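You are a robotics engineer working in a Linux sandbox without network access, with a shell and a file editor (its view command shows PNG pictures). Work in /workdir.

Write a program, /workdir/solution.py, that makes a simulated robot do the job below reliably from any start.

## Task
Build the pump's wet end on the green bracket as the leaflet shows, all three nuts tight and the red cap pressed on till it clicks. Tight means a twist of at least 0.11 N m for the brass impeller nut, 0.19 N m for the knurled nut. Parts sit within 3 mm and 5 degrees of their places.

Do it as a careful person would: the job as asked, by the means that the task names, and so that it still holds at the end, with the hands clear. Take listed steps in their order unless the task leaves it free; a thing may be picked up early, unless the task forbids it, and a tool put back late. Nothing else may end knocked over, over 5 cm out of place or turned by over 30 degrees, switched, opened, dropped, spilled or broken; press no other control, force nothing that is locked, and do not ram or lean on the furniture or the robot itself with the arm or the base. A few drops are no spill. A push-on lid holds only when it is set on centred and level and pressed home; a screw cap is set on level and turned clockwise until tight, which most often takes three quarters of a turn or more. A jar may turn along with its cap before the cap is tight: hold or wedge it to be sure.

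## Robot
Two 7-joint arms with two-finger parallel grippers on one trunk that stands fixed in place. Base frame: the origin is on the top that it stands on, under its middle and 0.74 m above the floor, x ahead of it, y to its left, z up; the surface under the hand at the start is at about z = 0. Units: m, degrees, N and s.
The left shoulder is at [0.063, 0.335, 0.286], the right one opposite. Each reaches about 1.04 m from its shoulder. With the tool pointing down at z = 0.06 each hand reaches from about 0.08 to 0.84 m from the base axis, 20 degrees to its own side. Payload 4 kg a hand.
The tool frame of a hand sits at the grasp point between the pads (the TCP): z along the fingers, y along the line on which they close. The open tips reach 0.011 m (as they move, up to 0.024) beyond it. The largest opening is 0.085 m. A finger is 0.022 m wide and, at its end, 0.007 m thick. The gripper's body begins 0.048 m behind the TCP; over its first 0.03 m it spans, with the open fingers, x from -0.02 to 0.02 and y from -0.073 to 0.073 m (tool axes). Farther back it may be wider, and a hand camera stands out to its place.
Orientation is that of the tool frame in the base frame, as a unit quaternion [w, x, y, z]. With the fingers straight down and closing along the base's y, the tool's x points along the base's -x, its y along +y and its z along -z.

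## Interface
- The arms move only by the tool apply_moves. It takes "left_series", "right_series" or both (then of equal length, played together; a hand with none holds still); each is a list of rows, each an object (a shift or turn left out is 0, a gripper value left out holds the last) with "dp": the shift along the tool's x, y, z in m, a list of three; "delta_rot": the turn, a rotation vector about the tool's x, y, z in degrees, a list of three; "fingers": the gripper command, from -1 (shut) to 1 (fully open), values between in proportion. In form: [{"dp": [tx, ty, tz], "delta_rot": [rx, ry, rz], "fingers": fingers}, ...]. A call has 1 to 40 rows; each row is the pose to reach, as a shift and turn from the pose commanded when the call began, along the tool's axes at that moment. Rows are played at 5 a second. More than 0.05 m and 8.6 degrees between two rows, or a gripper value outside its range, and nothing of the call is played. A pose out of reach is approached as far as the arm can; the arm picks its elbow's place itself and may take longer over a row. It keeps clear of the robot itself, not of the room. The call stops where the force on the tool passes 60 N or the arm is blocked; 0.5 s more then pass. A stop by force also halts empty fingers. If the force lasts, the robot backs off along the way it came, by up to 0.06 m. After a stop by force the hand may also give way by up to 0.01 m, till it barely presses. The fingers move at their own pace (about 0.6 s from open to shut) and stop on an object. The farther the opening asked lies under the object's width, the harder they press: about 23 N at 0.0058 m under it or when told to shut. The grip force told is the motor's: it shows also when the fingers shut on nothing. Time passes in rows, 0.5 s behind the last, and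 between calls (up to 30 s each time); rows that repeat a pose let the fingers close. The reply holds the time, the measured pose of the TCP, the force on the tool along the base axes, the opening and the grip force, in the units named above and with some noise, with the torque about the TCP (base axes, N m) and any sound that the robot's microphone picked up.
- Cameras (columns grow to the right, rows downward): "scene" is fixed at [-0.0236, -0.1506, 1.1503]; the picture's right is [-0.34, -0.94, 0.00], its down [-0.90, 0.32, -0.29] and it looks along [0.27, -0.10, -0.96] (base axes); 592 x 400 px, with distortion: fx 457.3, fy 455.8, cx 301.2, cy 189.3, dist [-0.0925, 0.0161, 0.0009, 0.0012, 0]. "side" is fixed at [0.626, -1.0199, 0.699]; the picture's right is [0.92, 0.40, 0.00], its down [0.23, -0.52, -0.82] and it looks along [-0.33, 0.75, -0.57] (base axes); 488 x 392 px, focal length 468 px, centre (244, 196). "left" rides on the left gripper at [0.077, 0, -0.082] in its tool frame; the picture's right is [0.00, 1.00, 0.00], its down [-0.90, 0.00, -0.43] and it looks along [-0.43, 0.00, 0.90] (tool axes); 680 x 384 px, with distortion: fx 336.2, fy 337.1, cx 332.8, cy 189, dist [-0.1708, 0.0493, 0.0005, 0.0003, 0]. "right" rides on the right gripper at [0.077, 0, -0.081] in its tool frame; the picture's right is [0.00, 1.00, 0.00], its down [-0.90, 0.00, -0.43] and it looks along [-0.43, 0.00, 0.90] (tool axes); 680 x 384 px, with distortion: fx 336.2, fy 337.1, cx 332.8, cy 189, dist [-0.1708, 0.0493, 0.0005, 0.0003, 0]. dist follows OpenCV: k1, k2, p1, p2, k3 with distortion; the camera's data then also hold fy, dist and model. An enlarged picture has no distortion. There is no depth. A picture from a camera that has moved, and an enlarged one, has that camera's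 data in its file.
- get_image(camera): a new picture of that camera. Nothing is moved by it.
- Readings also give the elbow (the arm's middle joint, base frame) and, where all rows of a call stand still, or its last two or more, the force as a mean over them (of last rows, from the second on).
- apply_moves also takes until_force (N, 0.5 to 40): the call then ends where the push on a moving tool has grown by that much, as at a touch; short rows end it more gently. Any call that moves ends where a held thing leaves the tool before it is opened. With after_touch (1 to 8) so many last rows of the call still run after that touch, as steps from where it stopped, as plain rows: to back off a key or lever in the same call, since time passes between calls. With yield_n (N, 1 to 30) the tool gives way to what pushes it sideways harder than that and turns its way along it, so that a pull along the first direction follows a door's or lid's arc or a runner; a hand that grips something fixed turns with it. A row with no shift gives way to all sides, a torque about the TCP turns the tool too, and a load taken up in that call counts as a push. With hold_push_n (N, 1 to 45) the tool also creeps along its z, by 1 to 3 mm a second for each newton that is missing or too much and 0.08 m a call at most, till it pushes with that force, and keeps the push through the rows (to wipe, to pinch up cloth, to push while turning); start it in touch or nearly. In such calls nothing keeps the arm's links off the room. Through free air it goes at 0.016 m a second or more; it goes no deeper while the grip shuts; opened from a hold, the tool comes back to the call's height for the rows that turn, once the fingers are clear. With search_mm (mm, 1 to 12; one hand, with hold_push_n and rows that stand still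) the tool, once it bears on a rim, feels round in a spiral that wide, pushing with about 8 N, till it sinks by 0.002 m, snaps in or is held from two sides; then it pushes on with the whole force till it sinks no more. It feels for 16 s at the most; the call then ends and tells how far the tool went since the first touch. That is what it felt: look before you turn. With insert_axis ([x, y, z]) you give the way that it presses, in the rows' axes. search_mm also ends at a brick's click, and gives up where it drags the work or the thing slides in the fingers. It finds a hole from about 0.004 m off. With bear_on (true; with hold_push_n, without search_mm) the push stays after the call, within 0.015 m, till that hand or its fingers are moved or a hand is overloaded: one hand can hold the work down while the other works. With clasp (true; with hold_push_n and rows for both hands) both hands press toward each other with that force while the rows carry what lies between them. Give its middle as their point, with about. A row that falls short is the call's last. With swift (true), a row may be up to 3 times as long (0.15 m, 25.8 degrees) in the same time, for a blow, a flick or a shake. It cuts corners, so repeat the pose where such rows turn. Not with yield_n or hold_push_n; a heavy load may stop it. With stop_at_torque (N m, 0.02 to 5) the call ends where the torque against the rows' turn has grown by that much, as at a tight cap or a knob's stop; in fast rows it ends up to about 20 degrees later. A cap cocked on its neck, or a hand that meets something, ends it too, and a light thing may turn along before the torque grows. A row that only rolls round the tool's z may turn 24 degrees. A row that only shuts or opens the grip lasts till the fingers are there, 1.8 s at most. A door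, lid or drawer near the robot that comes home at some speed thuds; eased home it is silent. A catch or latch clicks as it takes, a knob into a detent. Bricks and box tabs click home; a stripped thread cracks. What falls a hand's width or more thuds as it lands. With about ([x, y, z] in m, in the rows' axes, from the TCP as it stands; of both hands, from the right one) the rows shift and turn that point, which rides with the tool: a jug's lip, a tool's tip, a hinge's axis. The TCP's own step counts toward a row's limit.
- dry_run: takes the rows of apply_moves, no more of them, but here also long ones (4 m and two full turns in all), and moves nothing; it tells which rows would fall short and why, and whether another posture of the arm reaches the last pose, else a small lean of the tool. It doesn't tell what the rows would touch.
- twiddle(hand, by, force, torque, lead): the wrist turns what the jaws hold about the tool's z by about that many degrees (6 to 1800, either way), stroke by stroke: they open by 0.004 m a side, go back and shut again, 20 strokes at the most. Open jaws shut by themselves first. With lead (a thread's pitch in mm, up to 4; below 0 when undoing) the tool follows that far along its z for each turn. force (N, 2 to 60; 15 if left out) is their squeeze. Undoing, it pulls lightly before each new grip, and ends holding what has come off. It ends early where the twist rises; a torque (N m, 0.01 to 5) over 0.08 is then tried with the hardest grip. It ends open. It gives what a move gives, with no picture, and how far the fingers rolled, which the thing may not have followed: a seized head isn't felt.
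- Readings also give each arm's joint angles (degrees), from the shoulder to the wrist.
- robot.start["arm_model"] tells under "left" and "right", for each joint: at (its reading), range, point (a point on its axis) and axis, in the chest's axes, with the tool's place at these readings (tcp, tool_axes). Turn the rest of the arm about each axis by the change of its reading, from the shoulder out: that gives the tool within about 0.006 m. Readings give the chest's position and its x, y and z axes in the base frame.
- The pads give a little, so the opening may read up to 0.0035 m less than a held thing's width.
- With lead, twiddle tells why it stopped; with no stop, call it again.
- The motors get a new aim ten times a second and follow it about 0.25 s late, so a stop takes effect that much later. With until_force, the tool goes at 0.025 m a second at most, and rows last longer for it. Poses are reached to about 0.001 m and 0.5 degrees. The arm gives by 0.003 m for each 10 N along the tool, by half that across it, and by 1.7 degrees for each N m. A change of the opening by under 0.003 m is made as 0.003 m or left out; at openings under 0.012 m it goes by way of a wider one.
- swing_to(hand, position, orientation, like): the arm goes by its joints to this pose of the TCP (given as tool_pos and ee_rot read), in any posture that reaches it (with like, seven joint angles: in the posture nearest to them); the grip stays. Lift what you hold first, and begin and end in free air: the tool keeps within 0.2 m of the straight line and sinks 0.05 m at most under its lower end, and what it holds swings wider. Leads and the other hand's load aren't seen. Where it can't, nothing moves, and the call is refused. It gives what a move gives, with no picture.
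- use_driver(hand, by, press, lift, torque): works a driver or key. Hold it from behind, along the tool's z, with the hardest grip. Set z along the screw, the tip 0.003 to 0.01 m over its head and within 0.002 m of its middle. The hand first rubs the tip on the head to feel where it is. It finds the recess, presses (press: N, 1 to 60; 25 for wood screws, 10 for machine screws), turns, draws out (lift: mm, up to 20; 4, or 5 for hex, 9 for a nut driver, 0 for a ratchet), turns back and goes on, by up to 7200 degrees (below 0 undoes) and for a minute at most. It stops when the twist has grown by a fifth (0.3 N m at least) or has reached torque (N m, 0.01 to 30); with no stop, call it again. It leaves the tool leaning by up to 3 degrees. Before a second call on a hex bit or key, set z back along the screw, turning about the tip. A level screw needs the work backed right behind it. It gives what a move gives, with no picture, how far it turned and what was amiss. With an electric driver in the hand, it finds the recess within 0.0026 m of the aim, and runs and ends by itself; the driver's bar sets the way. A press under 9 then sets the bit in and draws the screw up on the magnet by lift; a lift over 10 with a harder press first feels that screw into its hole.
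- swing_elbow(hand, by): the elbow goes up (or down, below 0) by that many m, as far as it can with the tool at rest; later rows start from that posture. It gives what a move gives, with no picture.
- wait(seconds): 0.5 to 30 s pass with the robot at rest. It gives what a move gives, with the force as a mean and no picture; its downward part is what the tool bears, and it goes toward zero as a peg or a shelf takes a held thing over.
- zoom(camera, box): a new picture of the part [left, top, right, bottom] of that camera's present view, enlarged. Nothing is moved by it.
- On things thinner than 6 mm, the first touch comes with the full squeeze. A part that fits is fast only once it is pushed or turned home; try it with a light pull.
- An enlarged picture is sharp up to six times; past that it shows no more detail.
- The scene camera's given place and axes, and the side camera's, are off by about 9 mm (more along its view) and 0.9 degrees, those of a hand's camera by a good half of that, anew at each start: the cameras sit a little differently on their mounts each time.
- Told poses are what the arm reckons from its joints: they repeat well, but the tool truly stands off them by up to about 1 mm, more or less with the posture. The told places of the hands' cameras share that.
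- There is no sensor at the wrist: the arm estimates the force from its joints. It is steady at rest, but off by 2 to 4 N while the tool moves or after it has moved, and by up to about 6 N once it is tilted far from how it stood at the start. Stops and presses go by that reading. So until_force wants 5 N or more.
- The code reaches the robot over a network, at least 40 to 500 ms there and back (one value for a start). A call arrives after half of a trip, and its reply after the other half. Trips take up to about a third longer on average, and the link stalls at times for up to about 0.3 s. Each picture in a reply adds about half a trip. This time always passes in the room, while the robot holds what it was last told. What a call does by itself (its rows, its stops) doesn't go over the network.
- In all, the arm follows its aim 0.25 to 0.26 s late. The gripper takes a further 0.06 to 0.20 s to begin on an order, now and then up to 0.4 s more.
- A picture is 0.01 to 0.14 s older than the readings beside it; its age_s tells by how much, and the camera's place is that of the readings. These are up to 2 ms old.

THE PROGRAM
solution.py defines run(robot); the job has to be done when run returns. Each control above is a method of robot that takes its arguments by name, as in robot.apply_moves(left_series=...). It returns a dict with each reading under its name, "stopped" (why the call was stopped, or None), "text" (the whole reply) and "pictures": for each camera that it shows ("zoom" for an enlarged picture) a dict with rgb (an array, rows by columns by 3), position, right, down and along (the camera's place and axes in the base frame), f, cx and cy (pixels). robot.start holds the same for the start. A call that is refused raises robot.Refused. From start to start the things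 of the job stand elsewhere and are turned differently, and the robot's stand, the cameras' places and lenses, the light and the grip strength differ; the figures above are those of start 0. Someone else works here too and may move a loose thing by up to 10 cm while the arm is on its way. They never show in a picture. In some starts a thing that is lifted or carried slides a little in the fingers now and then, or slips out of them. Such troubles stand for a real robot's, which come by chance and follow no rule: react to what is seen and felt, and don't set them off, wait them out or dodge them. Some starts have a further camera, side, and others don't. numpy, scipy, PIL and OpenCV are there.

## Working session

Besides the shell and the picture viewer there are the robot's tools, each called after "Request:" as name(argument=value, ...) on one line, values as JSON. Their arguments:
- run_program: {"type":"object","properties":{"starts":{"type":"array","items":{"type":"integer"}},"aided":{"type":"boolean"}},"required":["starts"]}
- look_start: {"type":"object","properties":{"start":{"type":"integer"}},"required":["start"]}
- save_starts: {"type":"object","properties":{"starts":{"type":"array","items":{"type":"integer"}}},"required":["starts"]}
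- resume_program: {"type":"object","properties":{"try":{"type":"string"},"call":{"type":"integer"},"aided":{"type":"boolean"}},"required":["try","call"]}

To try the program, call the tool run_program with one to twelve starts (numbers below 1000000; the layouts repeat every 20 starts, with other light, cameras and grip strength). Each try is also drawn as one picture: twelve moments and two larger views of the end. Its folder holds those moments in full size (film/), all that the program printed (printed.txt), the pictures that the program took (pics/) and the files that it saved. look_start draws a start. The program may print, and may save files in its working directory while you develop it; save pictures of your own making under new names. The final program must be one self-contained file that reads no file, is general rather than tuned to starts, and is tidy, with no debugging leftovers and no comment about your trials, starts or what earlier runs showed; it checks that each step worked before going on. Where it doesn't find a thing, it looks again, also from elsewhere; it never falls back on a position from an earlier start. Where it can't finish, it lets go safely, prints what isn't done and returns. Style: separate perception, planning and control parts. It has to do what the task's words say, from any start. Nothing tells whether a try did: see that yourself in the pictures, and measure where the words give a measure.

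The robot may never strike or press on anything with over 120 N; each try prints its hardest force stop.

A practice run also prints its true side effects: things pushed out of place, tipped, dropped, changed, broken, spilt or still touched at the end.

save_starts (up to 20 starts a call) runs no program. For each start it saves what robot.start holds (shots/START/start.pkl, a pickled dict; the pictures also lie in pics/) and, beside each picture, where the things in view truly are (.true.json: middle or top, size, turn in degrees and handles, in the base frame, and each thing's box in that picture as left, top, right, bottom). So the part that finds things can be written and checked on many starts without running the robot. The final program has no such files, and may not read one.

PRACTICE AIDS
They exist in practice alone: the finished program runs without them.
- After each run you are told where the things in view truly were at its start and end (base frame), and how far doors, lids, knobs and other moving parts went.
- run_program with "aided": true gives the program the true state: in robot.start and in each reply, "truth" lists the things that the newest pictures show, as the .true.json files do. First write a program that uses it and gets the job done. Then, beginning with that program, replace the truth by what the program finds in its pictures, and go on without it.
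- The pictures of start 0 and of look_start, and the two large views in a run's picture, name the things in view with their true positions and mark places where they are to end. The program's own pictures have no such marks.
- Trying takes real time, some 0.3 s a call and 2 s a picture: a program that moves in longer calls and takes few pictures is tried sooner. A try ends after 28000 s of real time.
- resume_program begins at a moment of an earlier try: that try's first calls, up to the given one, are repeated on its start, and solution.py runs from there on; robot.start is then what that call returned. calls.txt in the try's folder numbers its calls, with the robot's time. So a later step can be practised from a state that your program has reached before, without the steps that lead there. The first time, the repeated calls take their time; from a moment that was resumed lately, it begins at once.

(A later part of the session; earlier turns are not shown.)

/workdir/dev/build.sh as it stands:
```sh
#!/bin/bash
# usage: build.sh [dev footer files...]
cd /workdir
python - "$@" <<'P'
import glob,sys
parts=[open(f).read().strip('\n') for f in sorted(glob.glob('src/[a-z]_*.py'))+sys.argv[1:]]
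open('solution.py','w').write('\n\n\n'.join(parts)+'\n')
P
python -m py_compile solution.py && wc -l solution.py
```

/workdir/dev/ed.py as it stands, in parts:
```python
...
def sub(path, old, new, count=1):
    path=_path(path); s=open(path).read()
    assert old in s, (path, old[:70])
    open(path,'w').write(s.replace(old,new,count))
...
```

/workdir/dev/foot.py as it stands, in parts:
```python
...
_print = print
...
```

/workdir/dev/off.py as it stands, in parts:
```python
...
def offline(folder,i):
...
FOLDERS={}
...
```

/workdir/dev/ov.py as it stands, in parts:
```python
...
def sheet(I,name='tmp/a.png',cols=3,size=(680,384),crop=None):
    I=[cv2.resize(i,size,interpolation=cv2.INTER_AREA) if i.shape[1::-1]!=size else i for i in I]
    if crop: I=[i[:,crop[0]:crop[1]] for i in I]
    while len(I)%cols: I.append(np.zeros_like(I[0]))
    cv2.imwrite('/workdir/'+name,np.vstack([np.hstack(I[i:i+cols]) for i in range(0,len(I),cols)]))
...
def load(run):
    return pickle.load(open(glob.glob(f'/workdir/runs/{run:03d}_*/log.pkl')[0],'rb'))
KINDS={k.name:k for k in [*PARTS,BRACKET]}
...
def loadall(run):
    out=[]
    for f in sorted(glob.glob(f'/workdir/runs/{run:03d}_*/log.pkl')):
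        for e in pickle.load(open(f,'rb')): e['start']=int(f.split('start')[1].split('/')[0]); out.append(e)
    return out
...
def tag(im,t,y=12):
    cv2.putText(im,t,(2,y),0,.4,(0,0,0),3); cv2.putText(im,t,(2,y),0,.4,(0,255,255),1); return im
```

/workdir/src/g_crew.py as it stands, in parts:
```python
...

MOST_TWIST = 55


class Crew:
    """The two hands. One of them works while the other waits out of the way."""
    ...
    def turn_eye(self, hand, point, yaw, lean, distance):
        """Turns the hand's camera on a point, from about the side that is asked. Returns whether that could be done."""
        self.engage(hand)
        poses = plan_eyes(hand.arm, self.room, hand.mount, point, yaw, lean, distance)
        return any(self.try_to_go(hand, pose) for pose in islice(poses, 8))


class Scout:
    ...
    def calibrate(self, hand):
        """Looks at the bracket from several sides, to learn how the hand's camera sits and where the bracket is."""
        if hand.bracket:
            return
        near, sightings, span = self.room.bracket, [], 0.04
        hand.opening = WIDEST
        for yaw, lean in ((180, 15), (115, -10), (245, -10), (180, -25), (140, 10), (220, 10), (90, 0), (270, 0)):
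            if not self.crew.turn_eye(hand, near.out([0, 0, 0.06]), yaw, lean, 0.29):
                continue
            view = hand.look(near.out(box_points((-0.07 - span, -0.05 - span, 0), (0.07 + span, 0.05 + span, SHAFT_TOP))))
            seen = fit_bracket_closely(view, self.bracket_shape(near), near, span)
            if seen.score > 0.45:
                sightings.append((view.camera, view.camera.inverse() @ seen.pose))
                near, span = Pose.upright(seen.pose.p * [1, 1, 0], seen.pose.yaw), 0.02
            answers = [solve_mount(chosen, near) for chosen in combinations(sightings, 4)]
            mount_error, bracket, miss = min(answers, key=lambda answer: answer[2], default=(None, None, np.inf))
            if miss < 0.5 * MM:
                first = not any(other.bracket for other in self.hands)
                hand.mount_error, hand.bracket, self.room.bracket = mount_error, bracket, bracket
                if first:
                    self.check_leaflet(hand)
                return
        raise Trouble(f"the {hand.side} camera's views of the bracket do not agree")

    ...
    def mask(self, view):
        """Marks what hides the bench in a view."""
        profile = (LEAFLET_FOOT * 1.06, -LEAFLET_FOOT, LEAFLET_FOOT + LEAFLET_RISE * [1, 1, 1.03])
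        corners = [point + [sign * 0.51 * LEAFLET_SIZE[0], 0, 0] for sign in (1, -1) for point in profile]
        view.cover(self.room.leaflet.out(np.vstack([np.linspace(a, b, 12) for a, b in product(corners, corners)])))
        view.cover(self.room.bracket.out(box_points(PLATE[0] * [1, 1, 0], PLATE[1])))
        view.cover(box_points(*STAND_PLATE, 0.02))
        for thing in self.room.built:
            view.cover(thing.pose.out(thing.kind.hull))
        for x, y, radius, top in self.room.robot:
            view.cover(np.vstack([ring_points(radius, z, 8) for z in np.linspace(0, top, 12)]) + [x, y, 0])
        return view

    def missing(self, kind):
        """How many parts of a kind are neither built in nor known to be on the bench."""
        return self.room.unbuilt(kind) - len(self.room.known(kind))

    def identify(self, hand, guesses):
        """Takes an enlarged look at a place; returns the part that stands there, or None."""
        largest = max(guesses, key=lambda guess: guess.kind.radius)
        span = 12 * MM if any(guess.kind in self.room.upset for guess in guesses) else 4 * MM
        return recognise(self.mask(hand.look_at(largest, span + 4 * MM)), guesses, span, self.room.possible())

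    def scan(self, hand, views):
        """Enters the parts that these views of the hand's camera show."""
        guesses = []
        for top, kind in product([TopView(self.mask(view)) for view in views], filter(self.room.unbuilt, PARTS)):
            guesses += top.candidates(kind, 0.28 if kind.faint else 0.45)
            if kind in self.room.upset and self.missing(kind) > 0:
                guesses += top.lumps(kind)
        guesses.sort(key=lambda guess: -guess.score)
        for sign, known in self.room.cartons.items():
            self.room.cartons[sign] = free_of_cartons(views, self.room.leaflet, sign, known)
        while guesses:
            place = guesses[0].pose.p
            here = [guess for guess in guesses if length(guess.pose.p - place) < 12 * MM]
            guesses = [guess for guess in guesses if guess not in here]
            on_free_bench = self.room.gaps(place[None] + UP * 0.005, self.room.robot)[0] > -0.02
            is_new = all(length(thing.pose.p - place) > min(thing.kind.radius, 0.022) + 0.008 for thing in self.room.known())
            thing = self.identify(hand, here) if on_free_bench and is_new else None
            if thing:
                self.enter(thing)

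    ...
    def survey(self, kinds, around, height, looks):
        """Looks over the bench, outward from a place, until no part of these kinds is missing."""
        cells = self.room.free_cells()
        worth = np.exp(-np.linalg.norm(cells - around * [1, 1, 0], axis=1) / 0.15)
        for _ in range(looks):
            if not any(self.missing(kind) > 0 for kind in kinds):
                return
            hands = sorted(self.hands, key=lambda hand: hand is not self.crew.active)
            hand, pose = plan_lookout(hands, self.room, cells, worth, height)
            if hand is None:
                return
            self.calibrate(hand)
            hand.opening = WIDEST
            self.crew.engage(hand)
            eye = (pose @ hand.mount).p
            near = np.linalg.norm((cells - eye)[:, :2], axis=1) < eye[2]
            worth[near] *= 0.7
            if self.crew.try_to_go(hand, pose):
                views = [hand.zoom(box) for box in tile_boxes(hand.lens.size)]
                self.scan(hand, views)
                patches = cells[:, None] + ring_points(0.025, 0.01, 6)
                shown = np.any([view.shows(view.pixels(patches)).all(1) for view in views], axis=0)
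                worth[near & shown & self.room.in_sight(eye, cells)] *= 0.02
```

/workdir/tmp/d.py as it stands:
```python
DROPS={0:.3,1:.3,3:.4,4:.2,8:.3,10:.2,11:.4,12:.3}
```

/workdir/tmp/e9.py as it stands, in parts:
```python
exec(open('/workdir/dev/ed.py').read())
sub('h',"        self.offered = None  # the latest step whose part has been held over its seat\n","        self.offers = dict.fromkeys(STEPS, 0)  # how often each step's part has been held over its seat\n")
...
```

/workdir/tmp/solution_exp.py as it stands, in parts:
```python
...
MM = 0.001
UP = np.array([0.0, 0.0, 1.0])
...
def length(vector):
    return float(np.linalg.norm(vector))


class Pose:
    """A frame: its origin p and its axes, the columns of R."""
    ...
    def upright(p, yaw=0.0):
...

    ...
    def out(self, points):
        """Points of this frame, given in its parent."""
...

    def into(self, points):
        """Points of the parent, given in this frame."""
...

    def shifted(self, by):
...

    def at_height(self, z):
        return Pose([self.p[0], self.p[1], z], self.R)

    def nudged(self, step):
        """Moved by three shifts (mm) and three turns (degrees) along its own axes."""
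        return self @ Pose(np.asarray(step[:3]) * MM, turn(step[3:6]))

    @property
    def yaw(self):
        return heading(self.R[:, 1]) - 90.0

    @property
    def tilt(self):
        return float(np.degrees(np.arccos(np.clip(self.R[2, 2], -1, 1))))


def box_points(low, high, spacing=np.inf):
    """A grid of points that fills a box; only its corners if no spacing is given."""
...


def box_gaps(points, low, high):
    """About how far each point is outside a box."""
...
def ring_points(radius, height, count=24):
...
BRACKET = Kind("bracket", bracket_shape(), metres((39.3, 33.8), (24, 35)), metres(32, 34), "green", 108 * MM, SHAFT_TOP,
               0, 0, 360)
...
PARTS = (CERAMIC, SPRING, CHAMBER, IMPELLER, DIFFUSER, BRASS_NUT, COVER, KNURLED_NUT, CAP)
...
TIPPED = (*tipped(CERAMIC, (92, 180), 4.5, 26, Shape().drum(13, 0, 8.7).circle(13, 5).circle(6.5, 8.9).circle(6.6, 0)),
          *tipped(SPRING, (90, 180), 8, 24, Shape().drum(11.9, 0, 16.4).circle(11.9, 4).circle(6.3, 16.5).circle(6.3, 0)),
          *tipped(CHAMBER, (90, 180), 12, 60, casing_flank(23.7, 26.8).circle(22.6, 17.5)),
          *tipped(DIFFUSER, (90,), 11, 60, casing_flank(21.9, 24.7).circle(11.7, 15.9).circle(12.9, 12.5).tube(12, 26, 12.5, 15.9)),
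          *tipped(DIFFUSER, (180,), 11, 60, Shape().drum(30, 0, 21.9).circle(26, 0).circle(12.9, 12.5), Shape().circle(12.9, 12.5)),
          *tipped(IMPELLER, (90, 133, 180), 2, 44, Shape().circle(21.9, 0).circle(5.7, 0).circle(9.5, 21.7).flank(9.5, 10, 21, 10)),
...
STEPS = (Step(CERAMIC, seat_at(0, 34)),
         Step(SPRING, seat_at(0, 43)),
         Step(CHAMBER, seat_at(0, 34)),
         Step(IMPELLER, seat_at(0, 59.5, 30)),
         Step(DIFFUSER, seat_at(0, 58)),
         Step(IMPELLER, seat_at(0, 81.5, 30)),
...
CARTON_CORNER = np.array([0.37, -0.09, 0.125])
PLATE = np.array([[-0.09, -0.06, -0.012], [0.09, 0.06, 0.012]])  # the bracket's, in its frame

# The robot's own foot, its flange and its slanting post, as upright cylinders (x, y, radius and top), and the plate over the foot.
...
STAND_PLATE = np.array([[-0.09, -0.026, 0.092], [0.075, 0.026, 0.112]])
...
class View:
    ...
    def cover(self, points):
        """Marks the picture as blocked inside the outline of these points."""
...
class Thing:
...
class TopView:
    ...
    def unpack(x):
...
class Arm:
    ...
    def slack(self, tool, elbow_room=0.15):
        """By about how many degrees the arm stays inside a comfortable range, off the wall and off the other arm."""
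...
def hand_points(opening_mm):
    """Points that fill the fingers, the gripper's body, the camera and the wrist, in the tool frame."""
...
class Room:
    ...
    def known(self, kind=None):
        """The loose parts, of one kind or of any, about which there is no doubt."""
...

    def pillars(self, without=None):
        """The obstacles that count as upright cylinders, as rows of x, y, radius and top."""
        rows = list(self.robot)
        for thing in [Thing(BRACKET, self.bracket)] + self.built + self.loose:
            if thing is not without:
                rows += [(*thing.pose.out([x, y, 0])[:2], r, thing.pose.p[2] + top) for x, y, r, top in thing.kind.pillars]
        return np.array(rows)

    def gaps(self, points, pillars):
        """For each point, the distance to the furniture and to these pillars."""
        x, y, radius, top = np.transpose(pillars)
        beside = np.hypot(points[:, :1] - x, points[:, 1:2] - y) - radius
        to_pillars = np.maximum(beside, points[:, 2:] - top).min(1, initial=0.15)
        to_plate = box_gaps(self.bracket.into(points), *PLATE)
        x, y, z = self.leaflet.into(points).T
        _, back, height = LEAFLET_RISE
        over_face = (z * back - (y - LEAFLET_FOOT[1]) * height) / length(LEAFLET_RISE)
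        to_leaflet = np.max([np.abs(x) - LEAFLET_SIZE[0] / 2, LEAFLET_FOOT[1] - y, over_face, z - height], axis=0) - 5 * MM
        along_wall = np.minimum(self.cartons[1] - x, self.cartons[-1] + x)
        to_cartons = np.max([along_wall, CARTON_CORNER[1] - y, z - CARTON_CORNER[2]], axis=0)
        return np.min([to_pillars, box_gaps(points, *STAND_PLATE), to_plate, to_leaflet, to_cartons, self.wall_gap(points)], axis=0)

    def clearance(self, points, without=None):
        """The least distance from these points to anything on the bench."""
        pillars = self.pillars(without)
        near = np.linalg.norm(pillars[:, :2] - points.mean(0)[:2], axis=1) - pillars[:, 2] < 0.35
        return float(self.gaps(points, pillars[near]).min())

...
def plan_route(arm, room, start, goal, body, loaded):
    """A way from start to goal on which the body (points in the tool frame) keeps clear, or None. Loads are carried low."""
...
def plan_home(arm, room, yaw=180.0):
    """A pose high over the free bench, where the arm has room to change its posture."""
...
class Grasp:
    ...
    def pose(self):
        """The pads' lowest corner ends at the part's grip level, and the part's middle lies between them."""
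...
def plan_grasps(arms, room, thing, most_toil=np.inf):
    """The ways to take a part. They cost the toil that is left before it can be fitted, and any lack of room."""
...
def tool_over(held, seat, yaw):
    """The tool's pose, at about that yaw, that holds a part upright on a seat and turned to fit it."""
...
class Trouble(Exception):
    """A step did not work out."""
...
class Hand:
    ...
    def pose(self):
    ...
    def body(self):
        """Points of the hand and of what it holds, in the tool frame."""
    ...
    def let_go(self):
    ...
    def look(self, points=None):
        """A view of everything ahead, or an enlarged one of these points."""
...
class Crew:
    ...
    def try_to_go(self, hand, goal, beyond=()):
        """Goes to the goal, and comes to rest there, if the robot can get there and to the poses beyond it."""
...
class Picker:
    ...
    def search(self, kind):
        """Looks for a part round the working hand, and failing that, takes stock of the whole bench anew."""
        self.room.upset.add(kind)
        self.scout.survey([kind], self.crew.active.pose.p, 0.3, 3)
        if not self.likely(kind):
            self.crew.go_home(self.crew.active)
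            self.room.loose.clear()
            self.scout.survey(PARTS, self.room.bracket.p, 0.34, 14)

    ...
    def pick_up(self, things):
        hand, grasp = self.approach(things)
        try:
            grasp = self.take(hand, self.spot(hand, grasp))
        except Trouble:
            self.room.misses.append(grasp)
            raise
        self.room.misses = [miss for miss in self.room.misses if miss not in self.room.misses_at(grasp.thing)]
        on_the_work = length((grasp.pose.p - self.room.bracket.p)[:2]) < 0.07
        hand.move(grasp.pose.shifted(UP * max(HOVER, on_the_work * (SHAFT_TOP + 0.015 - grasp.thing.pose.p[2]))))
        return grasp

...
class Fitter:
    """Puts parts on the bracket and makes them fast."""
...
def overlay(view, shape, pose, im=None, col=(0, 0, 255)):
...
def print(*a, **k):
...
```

```bash
cd /workdir; cp -r src tmp/src_v6; cat dev/ed.py; cat > tmp/e.py <<'E'
exec(open('/workdir/dev/ed.py').read())
sub('b','''    @property
    def hull(self):
        """Points all round its body."""
        return np.vstack([ring_points(outer, z, 12) + [x, y, 0] for x, y, _, outer, *ends in self.shape.tubes for z in ends])
''','''    @property
    def drums(self):
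        """For each tube of its body, points round its two ends."""
        return [np.vstack([ring_points(outer, z, 12) for z in ends]) + [x, y, 0] for x, y, _, outer, *ends in self.shape.tubes]

    @property
    def hull(self):
        """Points all round its body."""
        return np.vstack(self.drums)
''')
sub('b','''PLATE = np.array([[-0.09, -0.06, -0.012], [0.09, 0.06, 0.012]])  # the bracket's, in its frame
''','''PLATE_TOP = 10 * MM
PLATE = np.array([[-0.09, -0.06, -PLATE_TOP], [0.09, 0.06, PLATE_TOP]])  # the bracket's, in its frame
''')
sub('e','''    def pillars(self, without=None):
''','''    def resting_pose(self, pose, eye):
        """Where a part rests that seems to an eye to have this pose on the bench: there, or up on the bracket's plate."""
        raised = pose.shifted((eye - pose.p) * PLATE_TOP / eye[2])
        return raised if box_gaps(self.bracket.into([raised.p]), *PLATE)[0] < 3 * MM else pose

    def pillars(self, without=None):
''')
sub('e','''    def gaps(self, points, pillars):
        """For each point, the distance to the furniture and to these pillars."""''','''    def gaps(self, points, pillars, plate_counts=True):
        """For each point, the distance to the furniture, to the bracket's plate and to these pillars."""''')
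sub('e','''        to_plate = box_gaps(self.bracket.into(points), *PLATE)
''','''        to_plate = box_gaps(self.bracket.into(points), *PLATE) if plate_counts else to_pillars
''')
sub('e','''        """The least distance from these points to anything on the bench."""''','''        """The least distance from these points to anything on the bench, but for one thing and the plate if it rests there."""''')
sub('e','''        return float(self.gaps(points, pillars[near]).min())''','''        return float(self.gaps(points, pillars[near], not without or without.pose.p[2] < PLATE_TOP / 2).min())''')
sub('g','''        """Marks what hides the bench in a view."""''','''        """Marks what hides the bench in a view. The bracket's plate counts as bench while a fallen part is missing."""''')
sub('g','''        view.cover(self.room.bracket.out(box_points(PLATE[0] * [1, 1, 0], PLATE[1])))
        view.cover(box_points(*STAND_PLATE, 0.02))
        for thing in self.room.built:
            view.cover(thing.pose.out(thing.kind.hull))
''','''        if not self.misses_any(self.room.upset):
            view.cover(self.room.bracket.out(box_points(PLATE[0] * [1, 1, 0], PLATE[1] + 2 * MM * UP)))
        view.cover(box_points(*STAND_PLATE, 0.02))
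        for thing in [Thing(BRACKET, self.room.bracket)] + self.room.built:
            for drum in thing.kind.drums:
                view.cover(thing.pose.out(drum))
''')
sub('g','''    def identify(self, hand, guesses):''','''    def misses_any(self, kinds):
        return any(self.missing(kind) > 0 for kind in kinds)

    def identify(self, hand, guesses):''')
sub('g','''        guesses.sort(key=lambda guess: -guess.score)
''','''        guesses = [replace(guess, pose=self.room.resting_pose(guess.pose, views[0].camera.p)) for guess in guesses]
        guesses.sort(key=lambda guess: -guess.score)
''')
sub('g','''            if not any(self.missing(kind) > 0 for kind in kinds):
                return
            hands''','''            if not self.misses_any(kinds):
                return
            hands''')
sub('g','''        for yaw, lean in ((180, 15), (115, -10), (245, -10), (180, -25), (140, 10), (220, 10), (90, 0), (270, 0)):
''','''        for yaw, lean in ROUND_THE_BRACKET:
''')
sub('g','''MOST_TWIST = 55
''','''MOST_TWIST = 55
# The yaws and leans from which a hand looks at the bracket.
ROUND_THE_BRACKET = ((180, 15), (115, -10), (245, -10), (180, -25), (140, 10), (220, 10), (90, 0), (270, 0))
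''')
s=open('/workdir/src/g_crew.py').read().rstrip('\n')+'''

    def search_round_bracket(self, kind):
        """Looks for a part on and beside the bracket's plate, where it may be hidden from all sides but one."""
        hand, bracket = self.crew.active, self.room.bracket
        for yaw, lean in ROUND_THE_BRACKET[:4]:
            if self.missing(kind) > 0 and self.crew.turn_eye(hand, bracket.p, yaw, lean, 0.35):
                self.scan(hand, [hand.look(bracket.out(box_points(*PLATE * 1.4)))])
'''
open('/workdir/src/g_crew.py','w').write(s)
sub('h','''        """Looks for a part round the working hand, and failing that, takes stock of the whole bench anew."""''','''        """Looks for a part round the working hand and the bracket, and failing that, takes stock of the whole bench anew."""''')
sub('h','''        self.scout.survey([kind], self.crew.active.pose.p, 0.3, 3)
''','''        self.scout.survey([kind], self.crew.active.pose.p, 0.3, 3)
        self.scout.search_round_bracket(kind)
''')
sub('h','''        on_the_work = length((grasp.pose.p - self.room.bracket.p)[:2]) < 0.07
''','''        on_the_work = grasp.thing.pose.p[2] > 2 * PLATE_TOP
''')
E
python tmp/e.py; dev/build.sh; cat dev/off.py | head -40
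```

```text
import glob
def _path(k): return k if '/' in k else glob.glob(f'/workdir/src/{k}_*.py')[0]
def sub(path, old, new, count=1):
    path=_path(path); s=open(path).read()
    assert old in s, (path, old[:70])
    open(path,'w').write(s.replace(old,new,count))
def cut(path, start, end, new):
    path=_path(path); s=open(path).read(); i=s.index(start); j=s.index(end,i) if end else len(s)
    open(path,'w').write(s[:i]+new+s[j:])
2344 solution.py
exec(open('/workdir/dev/ov.py').read())
class FakeRobot:
    Refused=RuntimeError
    def __init__(s,start): s.start=start
def offline(folder,i):
    n=int(folder.split('start')[1])%20
    f=[f for f in glob.glob('/workdir/shots/*/start.pkl') if int(f.split('/')[-2])%20==n][0]
    job=Job(FakeRobot(pickle.load(open(f,'rb')))); S=pickle.load(open(f'/workdir/runs/{folder}/state{i}.pkl','rb')); K=KINDS
    r = job.room; r.bracket, r.leaflet = Pose(*S['bracket']), Pose(*S['leaflet']); r.cartons.update(S.get('cartons', {}))
    r.loose[:] = [Thing(K[n], Pose(*p), *s) for n, p, *s in S['loose']]; r.built[:] = [Thing(K[n], Pose(*p)) for n, p, *s in S['built']]
    for s, h in job.crew.hands.items():
        d = S['hands'][s]; h.told_mount, h.mount_error, h.aim, h.opening = Pose(*d['told_mount']), Pose(*d['mount_error']), Pose(*d['aim']), d['opening']
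        h.bracket = d['bracket'] and Pose(*d['bracket'])
    for s, h in job.crew.hands.items(): h.arm.parking = plan_parking(h.arm, r, job.crew.other(h).arm)
    for s, h in job.crew.hands.items():
        o = job.crew.other(h).arm; h.arm.neighbour = o.skeleton(o.elbow(o.posture(o.parking)), o.parking)
    job.crew.active = S['active'] and job.crew.hands[S['active']]
    return job

FOLDERS={}
for f in sorted(glob.glob('/workdir/runs/0[12]*/state0.pkl')): FOLDERS[int(f.split('/')[-2].split('start')[1])%20]=f.split('/')[-2]
```

```bash
cd /workdir; cat > tmp/p3.py <<'E'
exec(open('/workdir/dev/off.py').read())
E=[e for e in loadall(38) if e['tag']=='plate' and e['truth']]
I=[]
for k,e in enumerate(E):
    if k%2==0: continue
    b=Pose(*e['bracket']); c=b.into(e['truth']['centre'])*1e3
    on=abs(c[0])<90 and abs(c[1])<60
    if not on and k%6!=1: continue
    job=offline(f"037_start{e['start']}",0); room=job.room; room.bracket=b; kind=KINDS[e['kind']]
    room.loose.clear(); room.upset={kind}; v=unpack(e)
    class H:
        def look_at(s,thing,m):
            w=unpack(e); return w
    found=[]; n=[0]
    ident=job.scout.identify
    def identify(hand,guesses):
        p=b.into(guesses[0].pose.p)
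        if abs(p[0])>.1 or abs(p[1])>.07: return None
        n[0]+=1; r=ident(hand,guesses)
        if r: found.append(r)
        return r
    job.scout.identify=identify
    job.scout.scan(H(),[v])
    print(k,e['kind'],c.round(),e['truth']['tilt'],'looks',n[0],[(f.kind.name,round(f.kind.attitude.tilt),(b.into(f.pose.p)*1e3).round(1).tolist(),round(f.score,2)) for f in found])
    if on:
        im=overlay(v,None,None)
        for f in found: overlay(v,f.kind.shape,f.pose,im)
        I.append(im)
sheet(I,cols=3,size=(640,360))
E
time python tmp/p3.py
```

```text
1 ceramic seal ring [-112.   -9.    5.] 180 looks 2 []
7 diffuser ring [ 127. -129.   13.] 180 looks 1 []
13 impeller [ -35. -111.   11.] 0 looks 2 [('impeller', 0, [-68.4, 41.0, 10.3], 0.65), ('impeller', 90, [88.1, 51.1, 10.2], 0.53)]
19 ceramic seal ring [-57.  34.  15.] 180 looks 3 [('ceramic seal ring', 180, [-57.7, 34.9, 10.0], 0.84)]
23 seal chamber [-6. -6. 49.] 4 looks 3 [('ceramic seal ring', 0, [-57.3, 35.0, 10.1], 0.87), ('seal chamber', 90, [73.2, 32.3, 10.1], 0.46)]
25 impeller [-13. 182.  14.] 133 looks 1 [('ceramic seal ring', 0, [-57.2, 35.1, 10.1], 0.87)]
31 impeller [-59. 104.  22.] 39 looks 3 [('ceramic seal ring', 0, [-57.2, 35.2, 10.1], 0.87), ('impeller', 90, [90.7, 36.6, 10.1], 0.63), ('impeller', 90, [90.7, -27.8, 10.1], 0.55)]
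37 knurled nut [165.  20.  12.] 90 looks 2 [('ceramic seal ring', 0, [-57.3, 34.8, 10.1], 0.86), ('knurled nut', 90, [83.5, 48.2, 10.1], 0.33)]
39 knurled nut [-75. -34.  22.] 90 looks 3 [('ceramic seal ring', 0, [-57.3, 35.1, 10.1], 0.87), ('knurled nut', 0, [-72.7, -30.1, 10.1], 0.49), ('knurled nut', 90, [83.5, 48.4, 10.1], 0.33)]
43 ceramic seal ring [ -10. -134.    5.] 0 looks 0 []
49 impeller [-116.   20.   11.] 0 looks 2 [('impeller', 90, [-88.2, -41.5, 10.3], 0.5), ('impeller', 90, [64.7, 57.1, 10.3], 0.51)]
55 diffuser ring [55. 95. 13.] 180 looks 1 []
59 brass nut [-48.  37.  18.] 0 looks 2 [('brass nut', 0, [-48.7, 37.4, 10.1], 0.61)]
61 inlet cover [162.  23. 173.] 0 looks 2 [('brass nut', 0, [-48.2, 37.5, 10.1], 0.6)]
67 red cap [-17. 120.   8.] 0 looks 3 [('brass nut', 0, [-48.4, 37.3, 10.1], 0.57), ('red cap', 90, [83.0, -30.3, 10.1], 0.61)]
71 spring seal [-71.  44.  18.] 0 looks 3 [('spring seal', 0, [-72.7, 45.7, 10.1], 0.87)]
73 seal chamber [-69. 111.  22.] 17 looks 2 []
79 impeller [-79.  32.  21.] 0 looks 3 [('impeller', 0, [-79.6, 32.6, 10.3], 0.75)]
85 inlet cover [ 40. 114.  24.] 108 looks 2 [('impeller', 0, [-78.9, 32.7, 10.3], 0.74)]
real	0m41.326s
user	0m41.154s
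sys	0m0.813s
```

```bash
cd /workdir; cat > tmp/p4.py <<'E'
exec(open('/workdir/dev/off.py').read())
import time
rng=np.random.default_rng(1); bad=0; tot=0
for n,folder in sorted(FOLDERS.items()):
    for rep in range(4):
        i=int(rng.choice([0,1,3,5,7,8,10,11,12])); step=STEPS[i]
        try: job=offline(folder,i)
        except Exception as ex: continue
        room=job.room; kind=step.kind
        t=next(iter(room.known(kind)),None)
        if t: room.loose.remove(t)
        kinds=[kind]+[k for k in TIPPED if k.part is kind]; k=kinds[rng.integers(len(kinds))]
        for _ in range(1000):
            p=np.array([rng.uniform(-.088,.088),rng.uniform(-.058,.058),.01])
            if all(np.hypot(p[0]-x,p[1]-y)>r+k.radius for x,y,r,top in BRACKET.pillars if top>.011): break
        thing=Thing(k,room.bracket@Pose.upright(p,rng.uniform(0,360))); room.loose.append(thing)
        t0=time.time(); G=sorted(plan_grasps(job.crew.arms,room,thing),key=lambda g:g.cost); tot+=1
        ok=None
        for g in G[:3]:
            arm=job.crew.arms[g.side]
            if plan_route(arm,room,plan_home(arm,room),g.hover,hand_points(85),None): ok=g; break
        bad+=ok is None
        print(n,i,k.name[:8],round(k.attitude.tilt),(p[:2]*1e3).round(),'n',len(G),ok and (ok.lean,round(ok.cost),ok.suits),round(time.time()-t0,1))
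print(bad,tot)
E
time python tmp/p4.py
```

```text
0 7 impeller 133 [ 79. -41.] n 12 (-12, 238, False) 0.8
0 3 impeller 90 [-83.  29.] n 14 (-35, 201, False) 0.1
0 11 knurled  0 [85. 54.] n 76 (0, 29, True) 0.9
0 3 impeller 133 [ 73. -53.] n 20 (0, 281, False) 0.1
1 11 knurled  90 [-77.  16.] n 6 (-12, 277, False) 0.1
1 1 spring s 90 [ 51. -36.] n 10 (0, 299, False) 0.1
1 5 impeller 0 [-74.  41.] n 79 (0, 39, True) 0.6
1 11 knurled  180 [-87.  17.] n 28 (-35, 282, False) 0.7
2 5 impeller 180 [ 82. -41.] n 95 (46, 294, False) 0.9
2 5 impeller 180 [-84.  20.] n 95 (-35, 279, False) 0.7
2 11 knurled  90 [ 58. -51.] n 6 (46, 181, False) 0.2
3 11 knurled  90 [ 87. -30.] n 8 (-28, 280, False) 0.1
3 1 spring s 0 [-69. -34.] n 79 (0, 65, True) 0.8
3 0 ceramic  0 [83. 32.] n 142 (0, 40, True) 0.8
3 3 impeller 133 [-53.  57.] n 19 (0, 265, False) 0.1
4 10 knurled  180 [-85.  -1.] n 17 (-35, 299, False) 0.5
4 5 impeller 180 [-51.  47.] n 38 (-35, 291, False) 0.6
4 3 impeller 180 [ 88. -28.] n 122 (-35, 288, False) 0.9
4 3 impeller 0 [-66. -32.] n 29 (0, 101, True) 0.5
5 8 brass nu 0 [64. 27.] n 26 (0, 79, True) 0.6
5 5 impeller 90 [-75.  54.] n 13 (-35, 205, False) 0.1
5 3 impeller 133 [-82. -36.] n 21 (-12, 244, False) 0.1
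5 10 knurled  90 [-60.  52.] n 0 None 0.1
6 8 brass nu 90 [-63.  25.] n 0 None 0.1
6 7 impeller 90 [-80. -38.] n 13 (-12, 239, False) 0.1
6 1 spring s 90 [80. 34.] n 19 (-28, 210, False) 0.1
6 7 impeller 133 [ 77. -55.] n 2 (-28, 308, False) 0.1
7 8 brass nu 0 [-72.  12.] n 13 (0, 121, True) 0.6
7 8 brass nu 0 [-37. -47.] n 1 (0, 177, False) 0.6
7 7 impeller 133 [-85. -49.] n 7 (0, 255, False) 0.1
8 5 impeller 90 [ 57. -51.] n 1 (46, 310, False) 0.1
8 7 impeller 180 [-67. -45.] n 45 (46, 357, False) 0.7
8 0 ceramic  180 [54. 33.] n 23 (46, 345, False) 0.9
9 0 ceramic  180 [-84. -50.] n 184 (-35, 282, False) 0.7
9 5 impeller 133 [-79. -33.] n 13 (-12, 277, False) 0.1
10 0 ceramic  0 [-76. -49.] n 193 (0, 30, True) 0.9
10 8 brass nu 0 [57. 29.] n 4 (0, 103, True) 0.7
11 11 knurled  180 [ 58. -37.] n 11 (-35, 341, False) 0.9
11 11 knurled  90 [-81.  39.] n 1 (-28, 391, False) 0.1
11 1 spring s 0 [55. 49.] n 158 (0, 46, True) 0.9
11 11 knurled  90 [82. 22.] n 0 None 0.1
12 1 spring s 180 [78. 36.] n 153 (-35, 286, False) 0.8
12 5 impeller 90 [ 86. -11.] n 4 (35, 306, False) 0.1
12 1 spring s 0 [-38.  52.] n 78 (0, 74, True) 1.0
14 1 spring s 180 [-26.  55.] n 60 (-35, 300, False) 0.9
14 10 knurled  90 [-81. -47.] n 6 (-12, 247, False) 0.1
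14 10 knurled  180 [-79.  21.] n 49 (-35, 287, False) 0.8
14 7 impeller 90 [-53. -46.] n 0 None 0.1
15 7 impeller 0 [73. 41.] n 60 (0, 48, True) 0.5
15 3 impeller 0 [ 73. -40.] n 88 (0, 99, True) 0.5
15 5 impeller 90 [ 75. -58.] n 6 (0, 285, False) 0.1
15 7 impeller 133 [ 81. -27.] n 0 None 0.0
16 10 knurled  180 [53. 45.] n 52 (-35, 291, False) 0.9
16 5 impeller 180 [-85. -25.] n 71 (-28, 327, False) 0.7
16 3 impeller 0 [ 67. -34.] n 72 (0, 66, True) 0.7
16 11 knurled  180 [76. 43.] n 81 (-35, 274, False) 0.9
17 0 ceramic  180 [-84. -39.] n 120 (-35, 295, False) 0.8
17 3 impeller 0 [ 65. -42.] n 107 (0, 48, True) 0.7
17 1 spring s 90 [78. 54.] n 21 (-35, 176, False) 0.2
17 11 knurled  0 [57. 50.] n 36 (0, 104, True) 1.0
18 0 ceramic  180 [-71.  47.] n 171 (-35, 289, False) 1.0
18 8 brass nu 0 [ 57. -23.] n 0 None 0.6
18 5 impeller 90 [-76. -49.] n 16 (-12, 241, False) 0.1
18 0 ceramic  0 [73. 15.] n 38 (0, 58, True) 0.7
19 8 brass nu 90 [58. 46.] n 3 (-28, 215, False) 0.1
19 5 impeller 180 [-82.  31.] n 78 (-35, 298, False) 0.8
19 12 red cap 0 [71. 42.] n 35 (-20, 98, False) 1.0
19 5 impeller 180 [-81. -46.] n 168 (-35, 280, False) 0.9
6 68
real	0m50.435s
user	0m50.374s
sys	0m0.163s
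```

```bash
cd /workdir; cat > tmp/e.py <<'E'
exec(open('/workdir/dev/ed.py').read())
sub('g','''        if not self.misses_any(self.room.upset):
            view.cover(self.room.bracket.out(box_points(PLATE[0] * [1, 1, 0], PLATE[1] + 2 * MM * UP)))
''','''        for box in PLATE_RIMS if self.misses_any(self.room.upset) else [PLATE]:
            view.cover(self.room.bracket.out(box_points(box[0] * [1, 1, 0] - MM, box[1] + MM)))
''')
sub('g','''        """Marks what hides the bench in a view. The bracket's plate counts as bench while a fallen part is missing."""''',
'''        """Marks what hides the bench in a view. While a fallen part is missing, the top of the plate counts as bench."""''')
sub('b','''# the bracket's, in its frame
''','''# the bracket's, in its frame
PLATE_RIMS = [np.where(np.arange(3) == axis, end, PLATE) for end in PLATE for axis in (0, 1)]
''')
E
python tmp/e.py; dev/build.sh; sed -i 's/if not on and k%6!=1: continue/pass/' tmp/p3.py;  time python tmp/p3.py | grep -v '\[\]$'
```

```text
2345 solution.py
15 brass nut [  80. -176.    8.] 0 looks 1 [('brass nut', 90, [-65.4, 28.5, 10.3], 0.35)]
19 ceramic seal ring [-57.  34.  15.] 180 looks 1 [('ceramic seal ring', 180, [-57.7, 34.9, 10.0], 0.84)]
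21 spring seal [-60.  82.   8.] 0 looks 1 [('ceramic seal ring', 0, [-57.4, 35.0, 10.2], 0.87)]
23 seal chamber [-6. -6. 49.] 4 looks 1 [('ceramic seal ring', 0, [-57.3, 35.0, 10.1], 0.87)]
25 impeller [-13. 182.  14.] 133 looks 1 [('ceramic seal ring', 0, [-57.2, 35.1, 10.1], 0.87)]
27 diffuser ring [268. -97.  13.] 180 looks 2 [('ceramic seal ring', 0, [-57.3, 34.9, 10.1], 0.87)]
29 impeller [   5. -291.   14.] 133 looks 1 [('ceramic seal ring', 0, [-57.3, 34.9, 10.1], 0.87)]
31 impeller [-59. 104.  22.] 39 looks 1 [('ceramic seal ring', 0, [-57.2, 35.2, 10.1], 0.87)]
33 brass nut [ 229. -169.    8.] 90 looks 1 [('ceramic seal ring', 0, [-57.4, 35.1, 10.1], 0.88)]
35 inlet cover [142. 100.  24.] 108 looks 1 [('ceramic seal ring', 0, [-57.5, 35.2, 10.2], 0.86)]
37 knurled nut [165.  20.  12.] 90 looks 1 [('ceramic seal ring', 0, [-57.3, 34.8, 10.1], 0.86)]
39 knurled nut [-75. -34.  22.] 90 looks 1 [('ceramic seal ring', 0, [-57.3, 35.1, 10.1], 0.87)]
41 red cap [ -48. -103.    8.] 0 looks 2 [('ceramic seal ring', 0, [-57.7, 35.1, 9.7], 0.96), ('ceramic seal ring', 0, [-75.1, -33.4, 10.0], 0.54)]
59 brass nut [-48.  37.  18.] 0 looks 1 [('brass nut', 0, [-48.7, 37.4, 10.1], 0.61)]
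61 inlet cover [162.  23. 173.] 0 looks 1 [('brass nut', 0, [-48.2, 37.5, 10.1], 0.6)]
63 knurled nut [200. -95.   9.] 0 looks 1 [('knurled nut', 180, [-44.9, 37.7, 10.2], 0.48)]
65 knurled nut [ 223. -145.    9.] 0 looks 2 [('brass nut', 0, [-48.3, 37.7, 10.2], 0.6), ('knurled nut', 90, [78.0, 64.3, 10.2], 0.3)]
67 red cap [-17. 120.   8.] 0 looks 1 [('red cap', 90, [-28.8, 51.5, 10.2], 0.59)]
71 spring seal [-71.  44.  18.] 0 looks 1 [('spring seal', 0, [-72.7, 45.7, 10.1], 0.88)]
79 impeller [-79.  32.  21.] 0 looks 1 [('impeller', 0, [-79.5, 32.8, 10.5], 0.75)]
81 impeller [ 91. 144.  11.] 0 looks 1 [('impeller', 180, [-66.4, 28.2, 10.2], 0.53)]
83 brass nut [-151.  147.    8.] 90 looks 2 [('impeller', 0, [-79.3, 32.8, 10.3], 0.73)]
85 inlet cover [ 40. 114.  24.] 108 looks 2 [('impeller', 0, [-79.0, 32.8, 10.3], 0.72)]
87 knurled nut [331. -76.  12.] 90 looks 1 [('spring seal', 0, [-83.9, 31.1, 10.3], 0.42)]
89 knurled nut [262. 137.   9.] 180 looks 2 [('knurled nut', 180, [-78.9, 31.7, 10.3], 0.5)]
real	1m1.199s
user	1m1.267s
sys	0m1.061s
```

```bash
cd /workdir; cat > tmp/drop2.py <<'E'
# dev only: practise the recovery by letting go of chosen parts over the plate
DROPS = set(globals().get('DROPS') or ())
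_line_up = Fitter.line_up
_rng = np.random.default_rng(int(time.time()))
def line_up(self, hand, step):
    i = STEPS.index(step)
    if i in DROPS:
        DROPS.remove(i)
        for _ in range(300):
            p = np.array([_rng.uniform(.045, .095) * _rng.choice([-1, 1]), _rng.uniform(-.06, .06), _rng.uniform(.03, .11)])
            goal = tool_over(hand.held, hand.bracket @ Pose(p), _rng.uniform(0, 360))
            if hand.arm.slack(goal) > 5 and self.room.clearance(goal.out(hand.body)) > 0.012 and self.crew.try_to_go(hand, goal): break
        hand.let_go()
        _print('DROPPED', step.kind.name, (p * 1e3).round())
        raise Trouble('it left the fingers')
    return _line_up(self, hand, step)
Fitter.line_up = line_up
E
echo "DROPS=[0,1,3,7,8,10,11,12]" > tmp/d.py; dev/build.sh dev/dbg.py tmp/d.py tmp/drop2.py dev/foot.py
```

```text
2512 solution.py
```

Request:
run_program(starts=[90,99], aided=true)

```text
start 90: the program ran to its end; ended at 2302 s after 2037 calls; force stops 0; side effects: none; picture: runs/039_start90/film.png
truly, at the start (base frame, m): ceramic seal ring middle [0.415, 0.143, 0.005], turned 41.0 degrees; spring seal middle [0.06, 0.07, 0.008], turned -20.0 degrees; steel seal chamber middle [0.404, -0.166, 0.014], turned 40.0 degrees; impeller middle [0.301, 0.112, 0.011], turned -37.0 degrees; impeller middle [0.169, 0.008, 0.011], turned -166.0 degrees; impeller middle [0.259, -0.096, 0.011], turned 19.0 degrees; diffuser ring middle [0.444, -0.075, 0.013], turned -88.0 degrees; diffuser ring middle [0.673, -0.025, 0.013], turned -78.0 degrees; inlet cover middle [0.768, 0.114, 0.027], turned -39.0 degrees; brass impeller nut middle [0.741, -0.079, 0.008], turned 153.0 degrees; knurled nut middle [0.522,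 0.154, 0.009], turned -173.0 degrees; knurled nut middle [0.603, -0.031, 0.009], turned -100.0 degrees; red dust cap middle [0.622, -0.168, 0.008], turned -14.0 degrees; leaflet middle [0.431, 0.307, 0.133], turned -4.0 degrees
truly, at the end (base frame, m): ceramic seal ring middle [0.4, 0.02, 0.039], turned -179.0 degrees; spring seal middle [0.4, 0.02, 0.051], turned 157.0 degrees; steel seal chamber middle [0.4, 0.021, 0.048], turned 54.0 degrees; impeller middle [0.4, 0.02, 0.093], turned 179.0 degrees; impeller middle [0.3, 0.039, 0.018], turned -96.0 degrees; impeller middle [0.4, 0.02, 0.071], turned -60.0 degrees; diffuser ring middle [0.401, 0.021, 0.093], turned 1.0 degrees; diffuser ring middle [0.4, 0.021, 0.071], turned -78.0 degrees; inlet cover middle [0.768, 0.114, 0.027], turned -39.0 degrees; brass impeller nut middle [0.741, -0.079, 0.008], turned 153.0 degrees; knurled nut middle [0.522, 0.154, 0.009], turned -173.0 degrees; knurled nut middle [0.603, -0.031, 0.009], turned -100.0 degrees; red dust cap middle [0.622, -0.168, 0.008], turned -14.0 degrees; leaflet middle [0.431, 0.307, 0.133], turned -4.0 degrees
DROPPED ceramic seal ring [ 88. -56.  50.]
Trouble with the ceramic seal ring: it left the fingers.
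DROPPED spring seal [ 72. -40.  77.]
Trouble with the spring seal: it left the fingers.
DROPPED impeller [ 58. -47.  56.]
Trouble with the impeller: it left the fingers.
DROPPED impeller [-90.  20.  73.]
Trouble with the impeller: it left the fingers.
Trouble with the impeller: it is no longer as it was.
Trouble with the impeller: it is no longer as it was.
Trouble with the impeller: none is to be seen within reach.
Trouble with the impeller: it is no longer as it was.
Trouble with the impeller: it is no longer as it was.
Trouble with the impeller: it is no longer as it was.
Trouble with the impeller: none is to be seen within reach.
Trouble with the impeller: none is to be seen within reach.
Trouble with the impeller: none is to be seen within reach.
Trouble with the impeller: none is to be seen within reach.
Trouble with the impeller: none is to be seen within reach.
Trouble with the impeller: none is to be seen within reach.
Trouble with the impeller: it is no longer as it was.
Trouble with the impeller: none is to be seen within reach.
Trouble with the impeller: none is to be seen within reach.
Trouble with the impeller: it is no longer as it was.
Trouble with the impeller: it is no longer as it was.
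Trouble with the impeller: it is no longer as it was.
Trouble with the impeller: it is no longer as it was.
Stopping: the impeller could not be managed.
Not done: impeller, brass nut, inlet cover, knurled nut, knurled nut, red cap.
real 2036 cpu 634

start 99: the program ran to its end; ended at 3867 s after 2952 calls; force stops 0; side effects: none; picture: runs/039_start99/film.png
truly, at the start (base frame, m): ceramic seal ring middle [0.241, -0.131, 0.005], turned -28.0 degrees; spring seal middle [0.395, 0.131, 0.008], turned 128.0 degrees; steel seal chamber middle [0.346, -0.109, 0.014], turned -107.0 degrees; impeller middle [0.247, -0.039, 0.011], turned 103.0 degrees; impeller middle [0.224, 0.038, 0.011], turned 143.0 degrees; impeller middle [0.086, 0.09, 0.011], turned 82.0 degrees; diffuser ring middle [0.558, -0.099, 0.013], turned 13.0 degrees; diffuser ring middle [0.79, 0.078, 0.013], turned 104.0 degrees; inlet cover middle [0.575, 0.08, 0.027], turned -31.0 degrees; brass impeller nut middle [0.692, -0.236, 0.008], turned 175.0 degrees; knurled nut middle [0.439, -0.144, 0.009], turned 157.0 degrees; knurled nut middle [0.627, -0.114, 0.009], turned -128.0 degrees; red dust cap middle [0.48, 0.184, 0.008], turned 90.0 degrees; leaflet middle [0.444, 0.327, 0.133], turned 1.0 degrees
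truly, at the end (base frame, m): ceramic seal ring middle [0.4, 0.02, 0.038], turned 124.0 degrees; spring seal middle [0.4, 0.02, 0.051], turned -176.0 degrees; steel seal chamber middle [0.401, 0.02, 0.048], turned -136.0 degrees; impeller middle [0.4, 0.02, 0.071], turned 121.0 degrees; impeller middle [0.53, 0.061, 0.019], turned 124.0 degrees; impeller middle [0.4, 0.02, 0.093], turned 60.0 degrees; diffuser ring middle [0.402, 0.02, 0.071], turned 20.0 degrees; diffuser ring middle [0.401, 0.021, 0.093], turned 175.0 degrees; inlet cover middle [0.575, 0.08, 0.027], turned -31.0 degrees; brass impeller nut middle [0.692, -0.236, 0.008], turned 175.0 degrees; knurled nut middle [0.439, -0.144, 0.009], turned 157.0 degrees; knurled nut middle [0.627, -0.114, 0.009], turned -128.0 degrees; red dust cap middle [0.48, 0.184, 0.008], turned 90.0 degrees; leaflet middle [0.444, 0.327, 0.133], turned 1.0 degrees
DROPPED ceramic seal ring [ 88. -56.  50.]
Trouble with the ceramic seal ring: it left the fingers.
Trouble with the ceramic seal ring: it is no longer as it was.
DROPPED spring seal [78. 47. 85.]
Trouble with the spring seal: it left the fingers.
Trouble with the spring seal: it is no longer as it was.
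Trouble with the spring seal: it is no longer as it was.
DROPPED impeller [94. 55. 91.]
Trouble with the impeller: it left the fingers.
Trouble with the impeller: it is no longer as it was.
Trouble with the impeller: none is to be seen within reach.
Trouble with the impeller: none is to be seen within reach.
Trouble with the impeller: it is no longer as it was.
Trouble with the impeller: it is no longer as it was.
Trouble with the impeller: none is to be seen within reach.
Trouble with the impeller: it is no longer as it was.
Trouble with the impeller: it is no longer as it was.
Trouble with the impeller: it is no longer as it was.
Trouble with the impeller: none is to be seen within reach.
Trouble with the impeller: it is no longer as it was.
Trouble with the impeller: none is to be seen within reach.
Trouble with the impeller: it is no longer as it was.
Trouble with the impeller: it is no longer as it was.
Trouble with the impeller: it is no longer as it was.
Trouble with the impeller: none is to be seen within reach.
Trouble with the impeller: it is no longer as it was.
Trouble with the impeller: none is to be seen within reach.
Trouble with the impeller: none is to be seen within reach.
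Trouble with the impeller: it is no longer as it was.
Stopping: the impeller could not be managed.
Not done: impeller, brass nut, inlet cover, knurled nut, knurled nut, red cap.
real 3196 cpu 977
```

```bash
cd /workdir; for s in 90 99; do grep -a -E 'DROPPED|Trouble|recognise|take|===|held' runs/039_start$s/trace.txt | awk '/DROPPED/{f=1} f' | cut -c1-210 | head -75 | grep -a -v 'None' | head -48; echo; done
```

```text
(no output)
```

```bash
cd /workdir; cat > tmp/p5.py <<'E'
exec(open('/workdir/dev/ov.py').read())
I=[]
for s,at in ((90,(.3,.039)),(99,(.53,.061))):
    L=pickle.load(open(f'runs/039_start{s}/log.pkl','rb'))
    R=[e for e in L if e['tag']=='rec' and np.hypot(*(e['guesses'][0][1][0][:2]-at))<.025]
    print(len(R))
    for e in R[:6]:
        v=unpack(e); im=overlay(v,None,None)
        if 'kind' in e:
            k=[k for k in PARTS+TIPPED if k.name==e['kind'] and round(k.attitude.tilt)==e['lie']][0]; overlay(v,k.shape,Pose(*e['pose']),im)
        I.append(tag(im,f"{s} {e.get('kind')} {e.get('lie')} {e.get('score',0):.2f}"))
    del L
sheet(I,cols=3,size=(600,340))
E
python tmp/p5.py
```

```text
219
358
```

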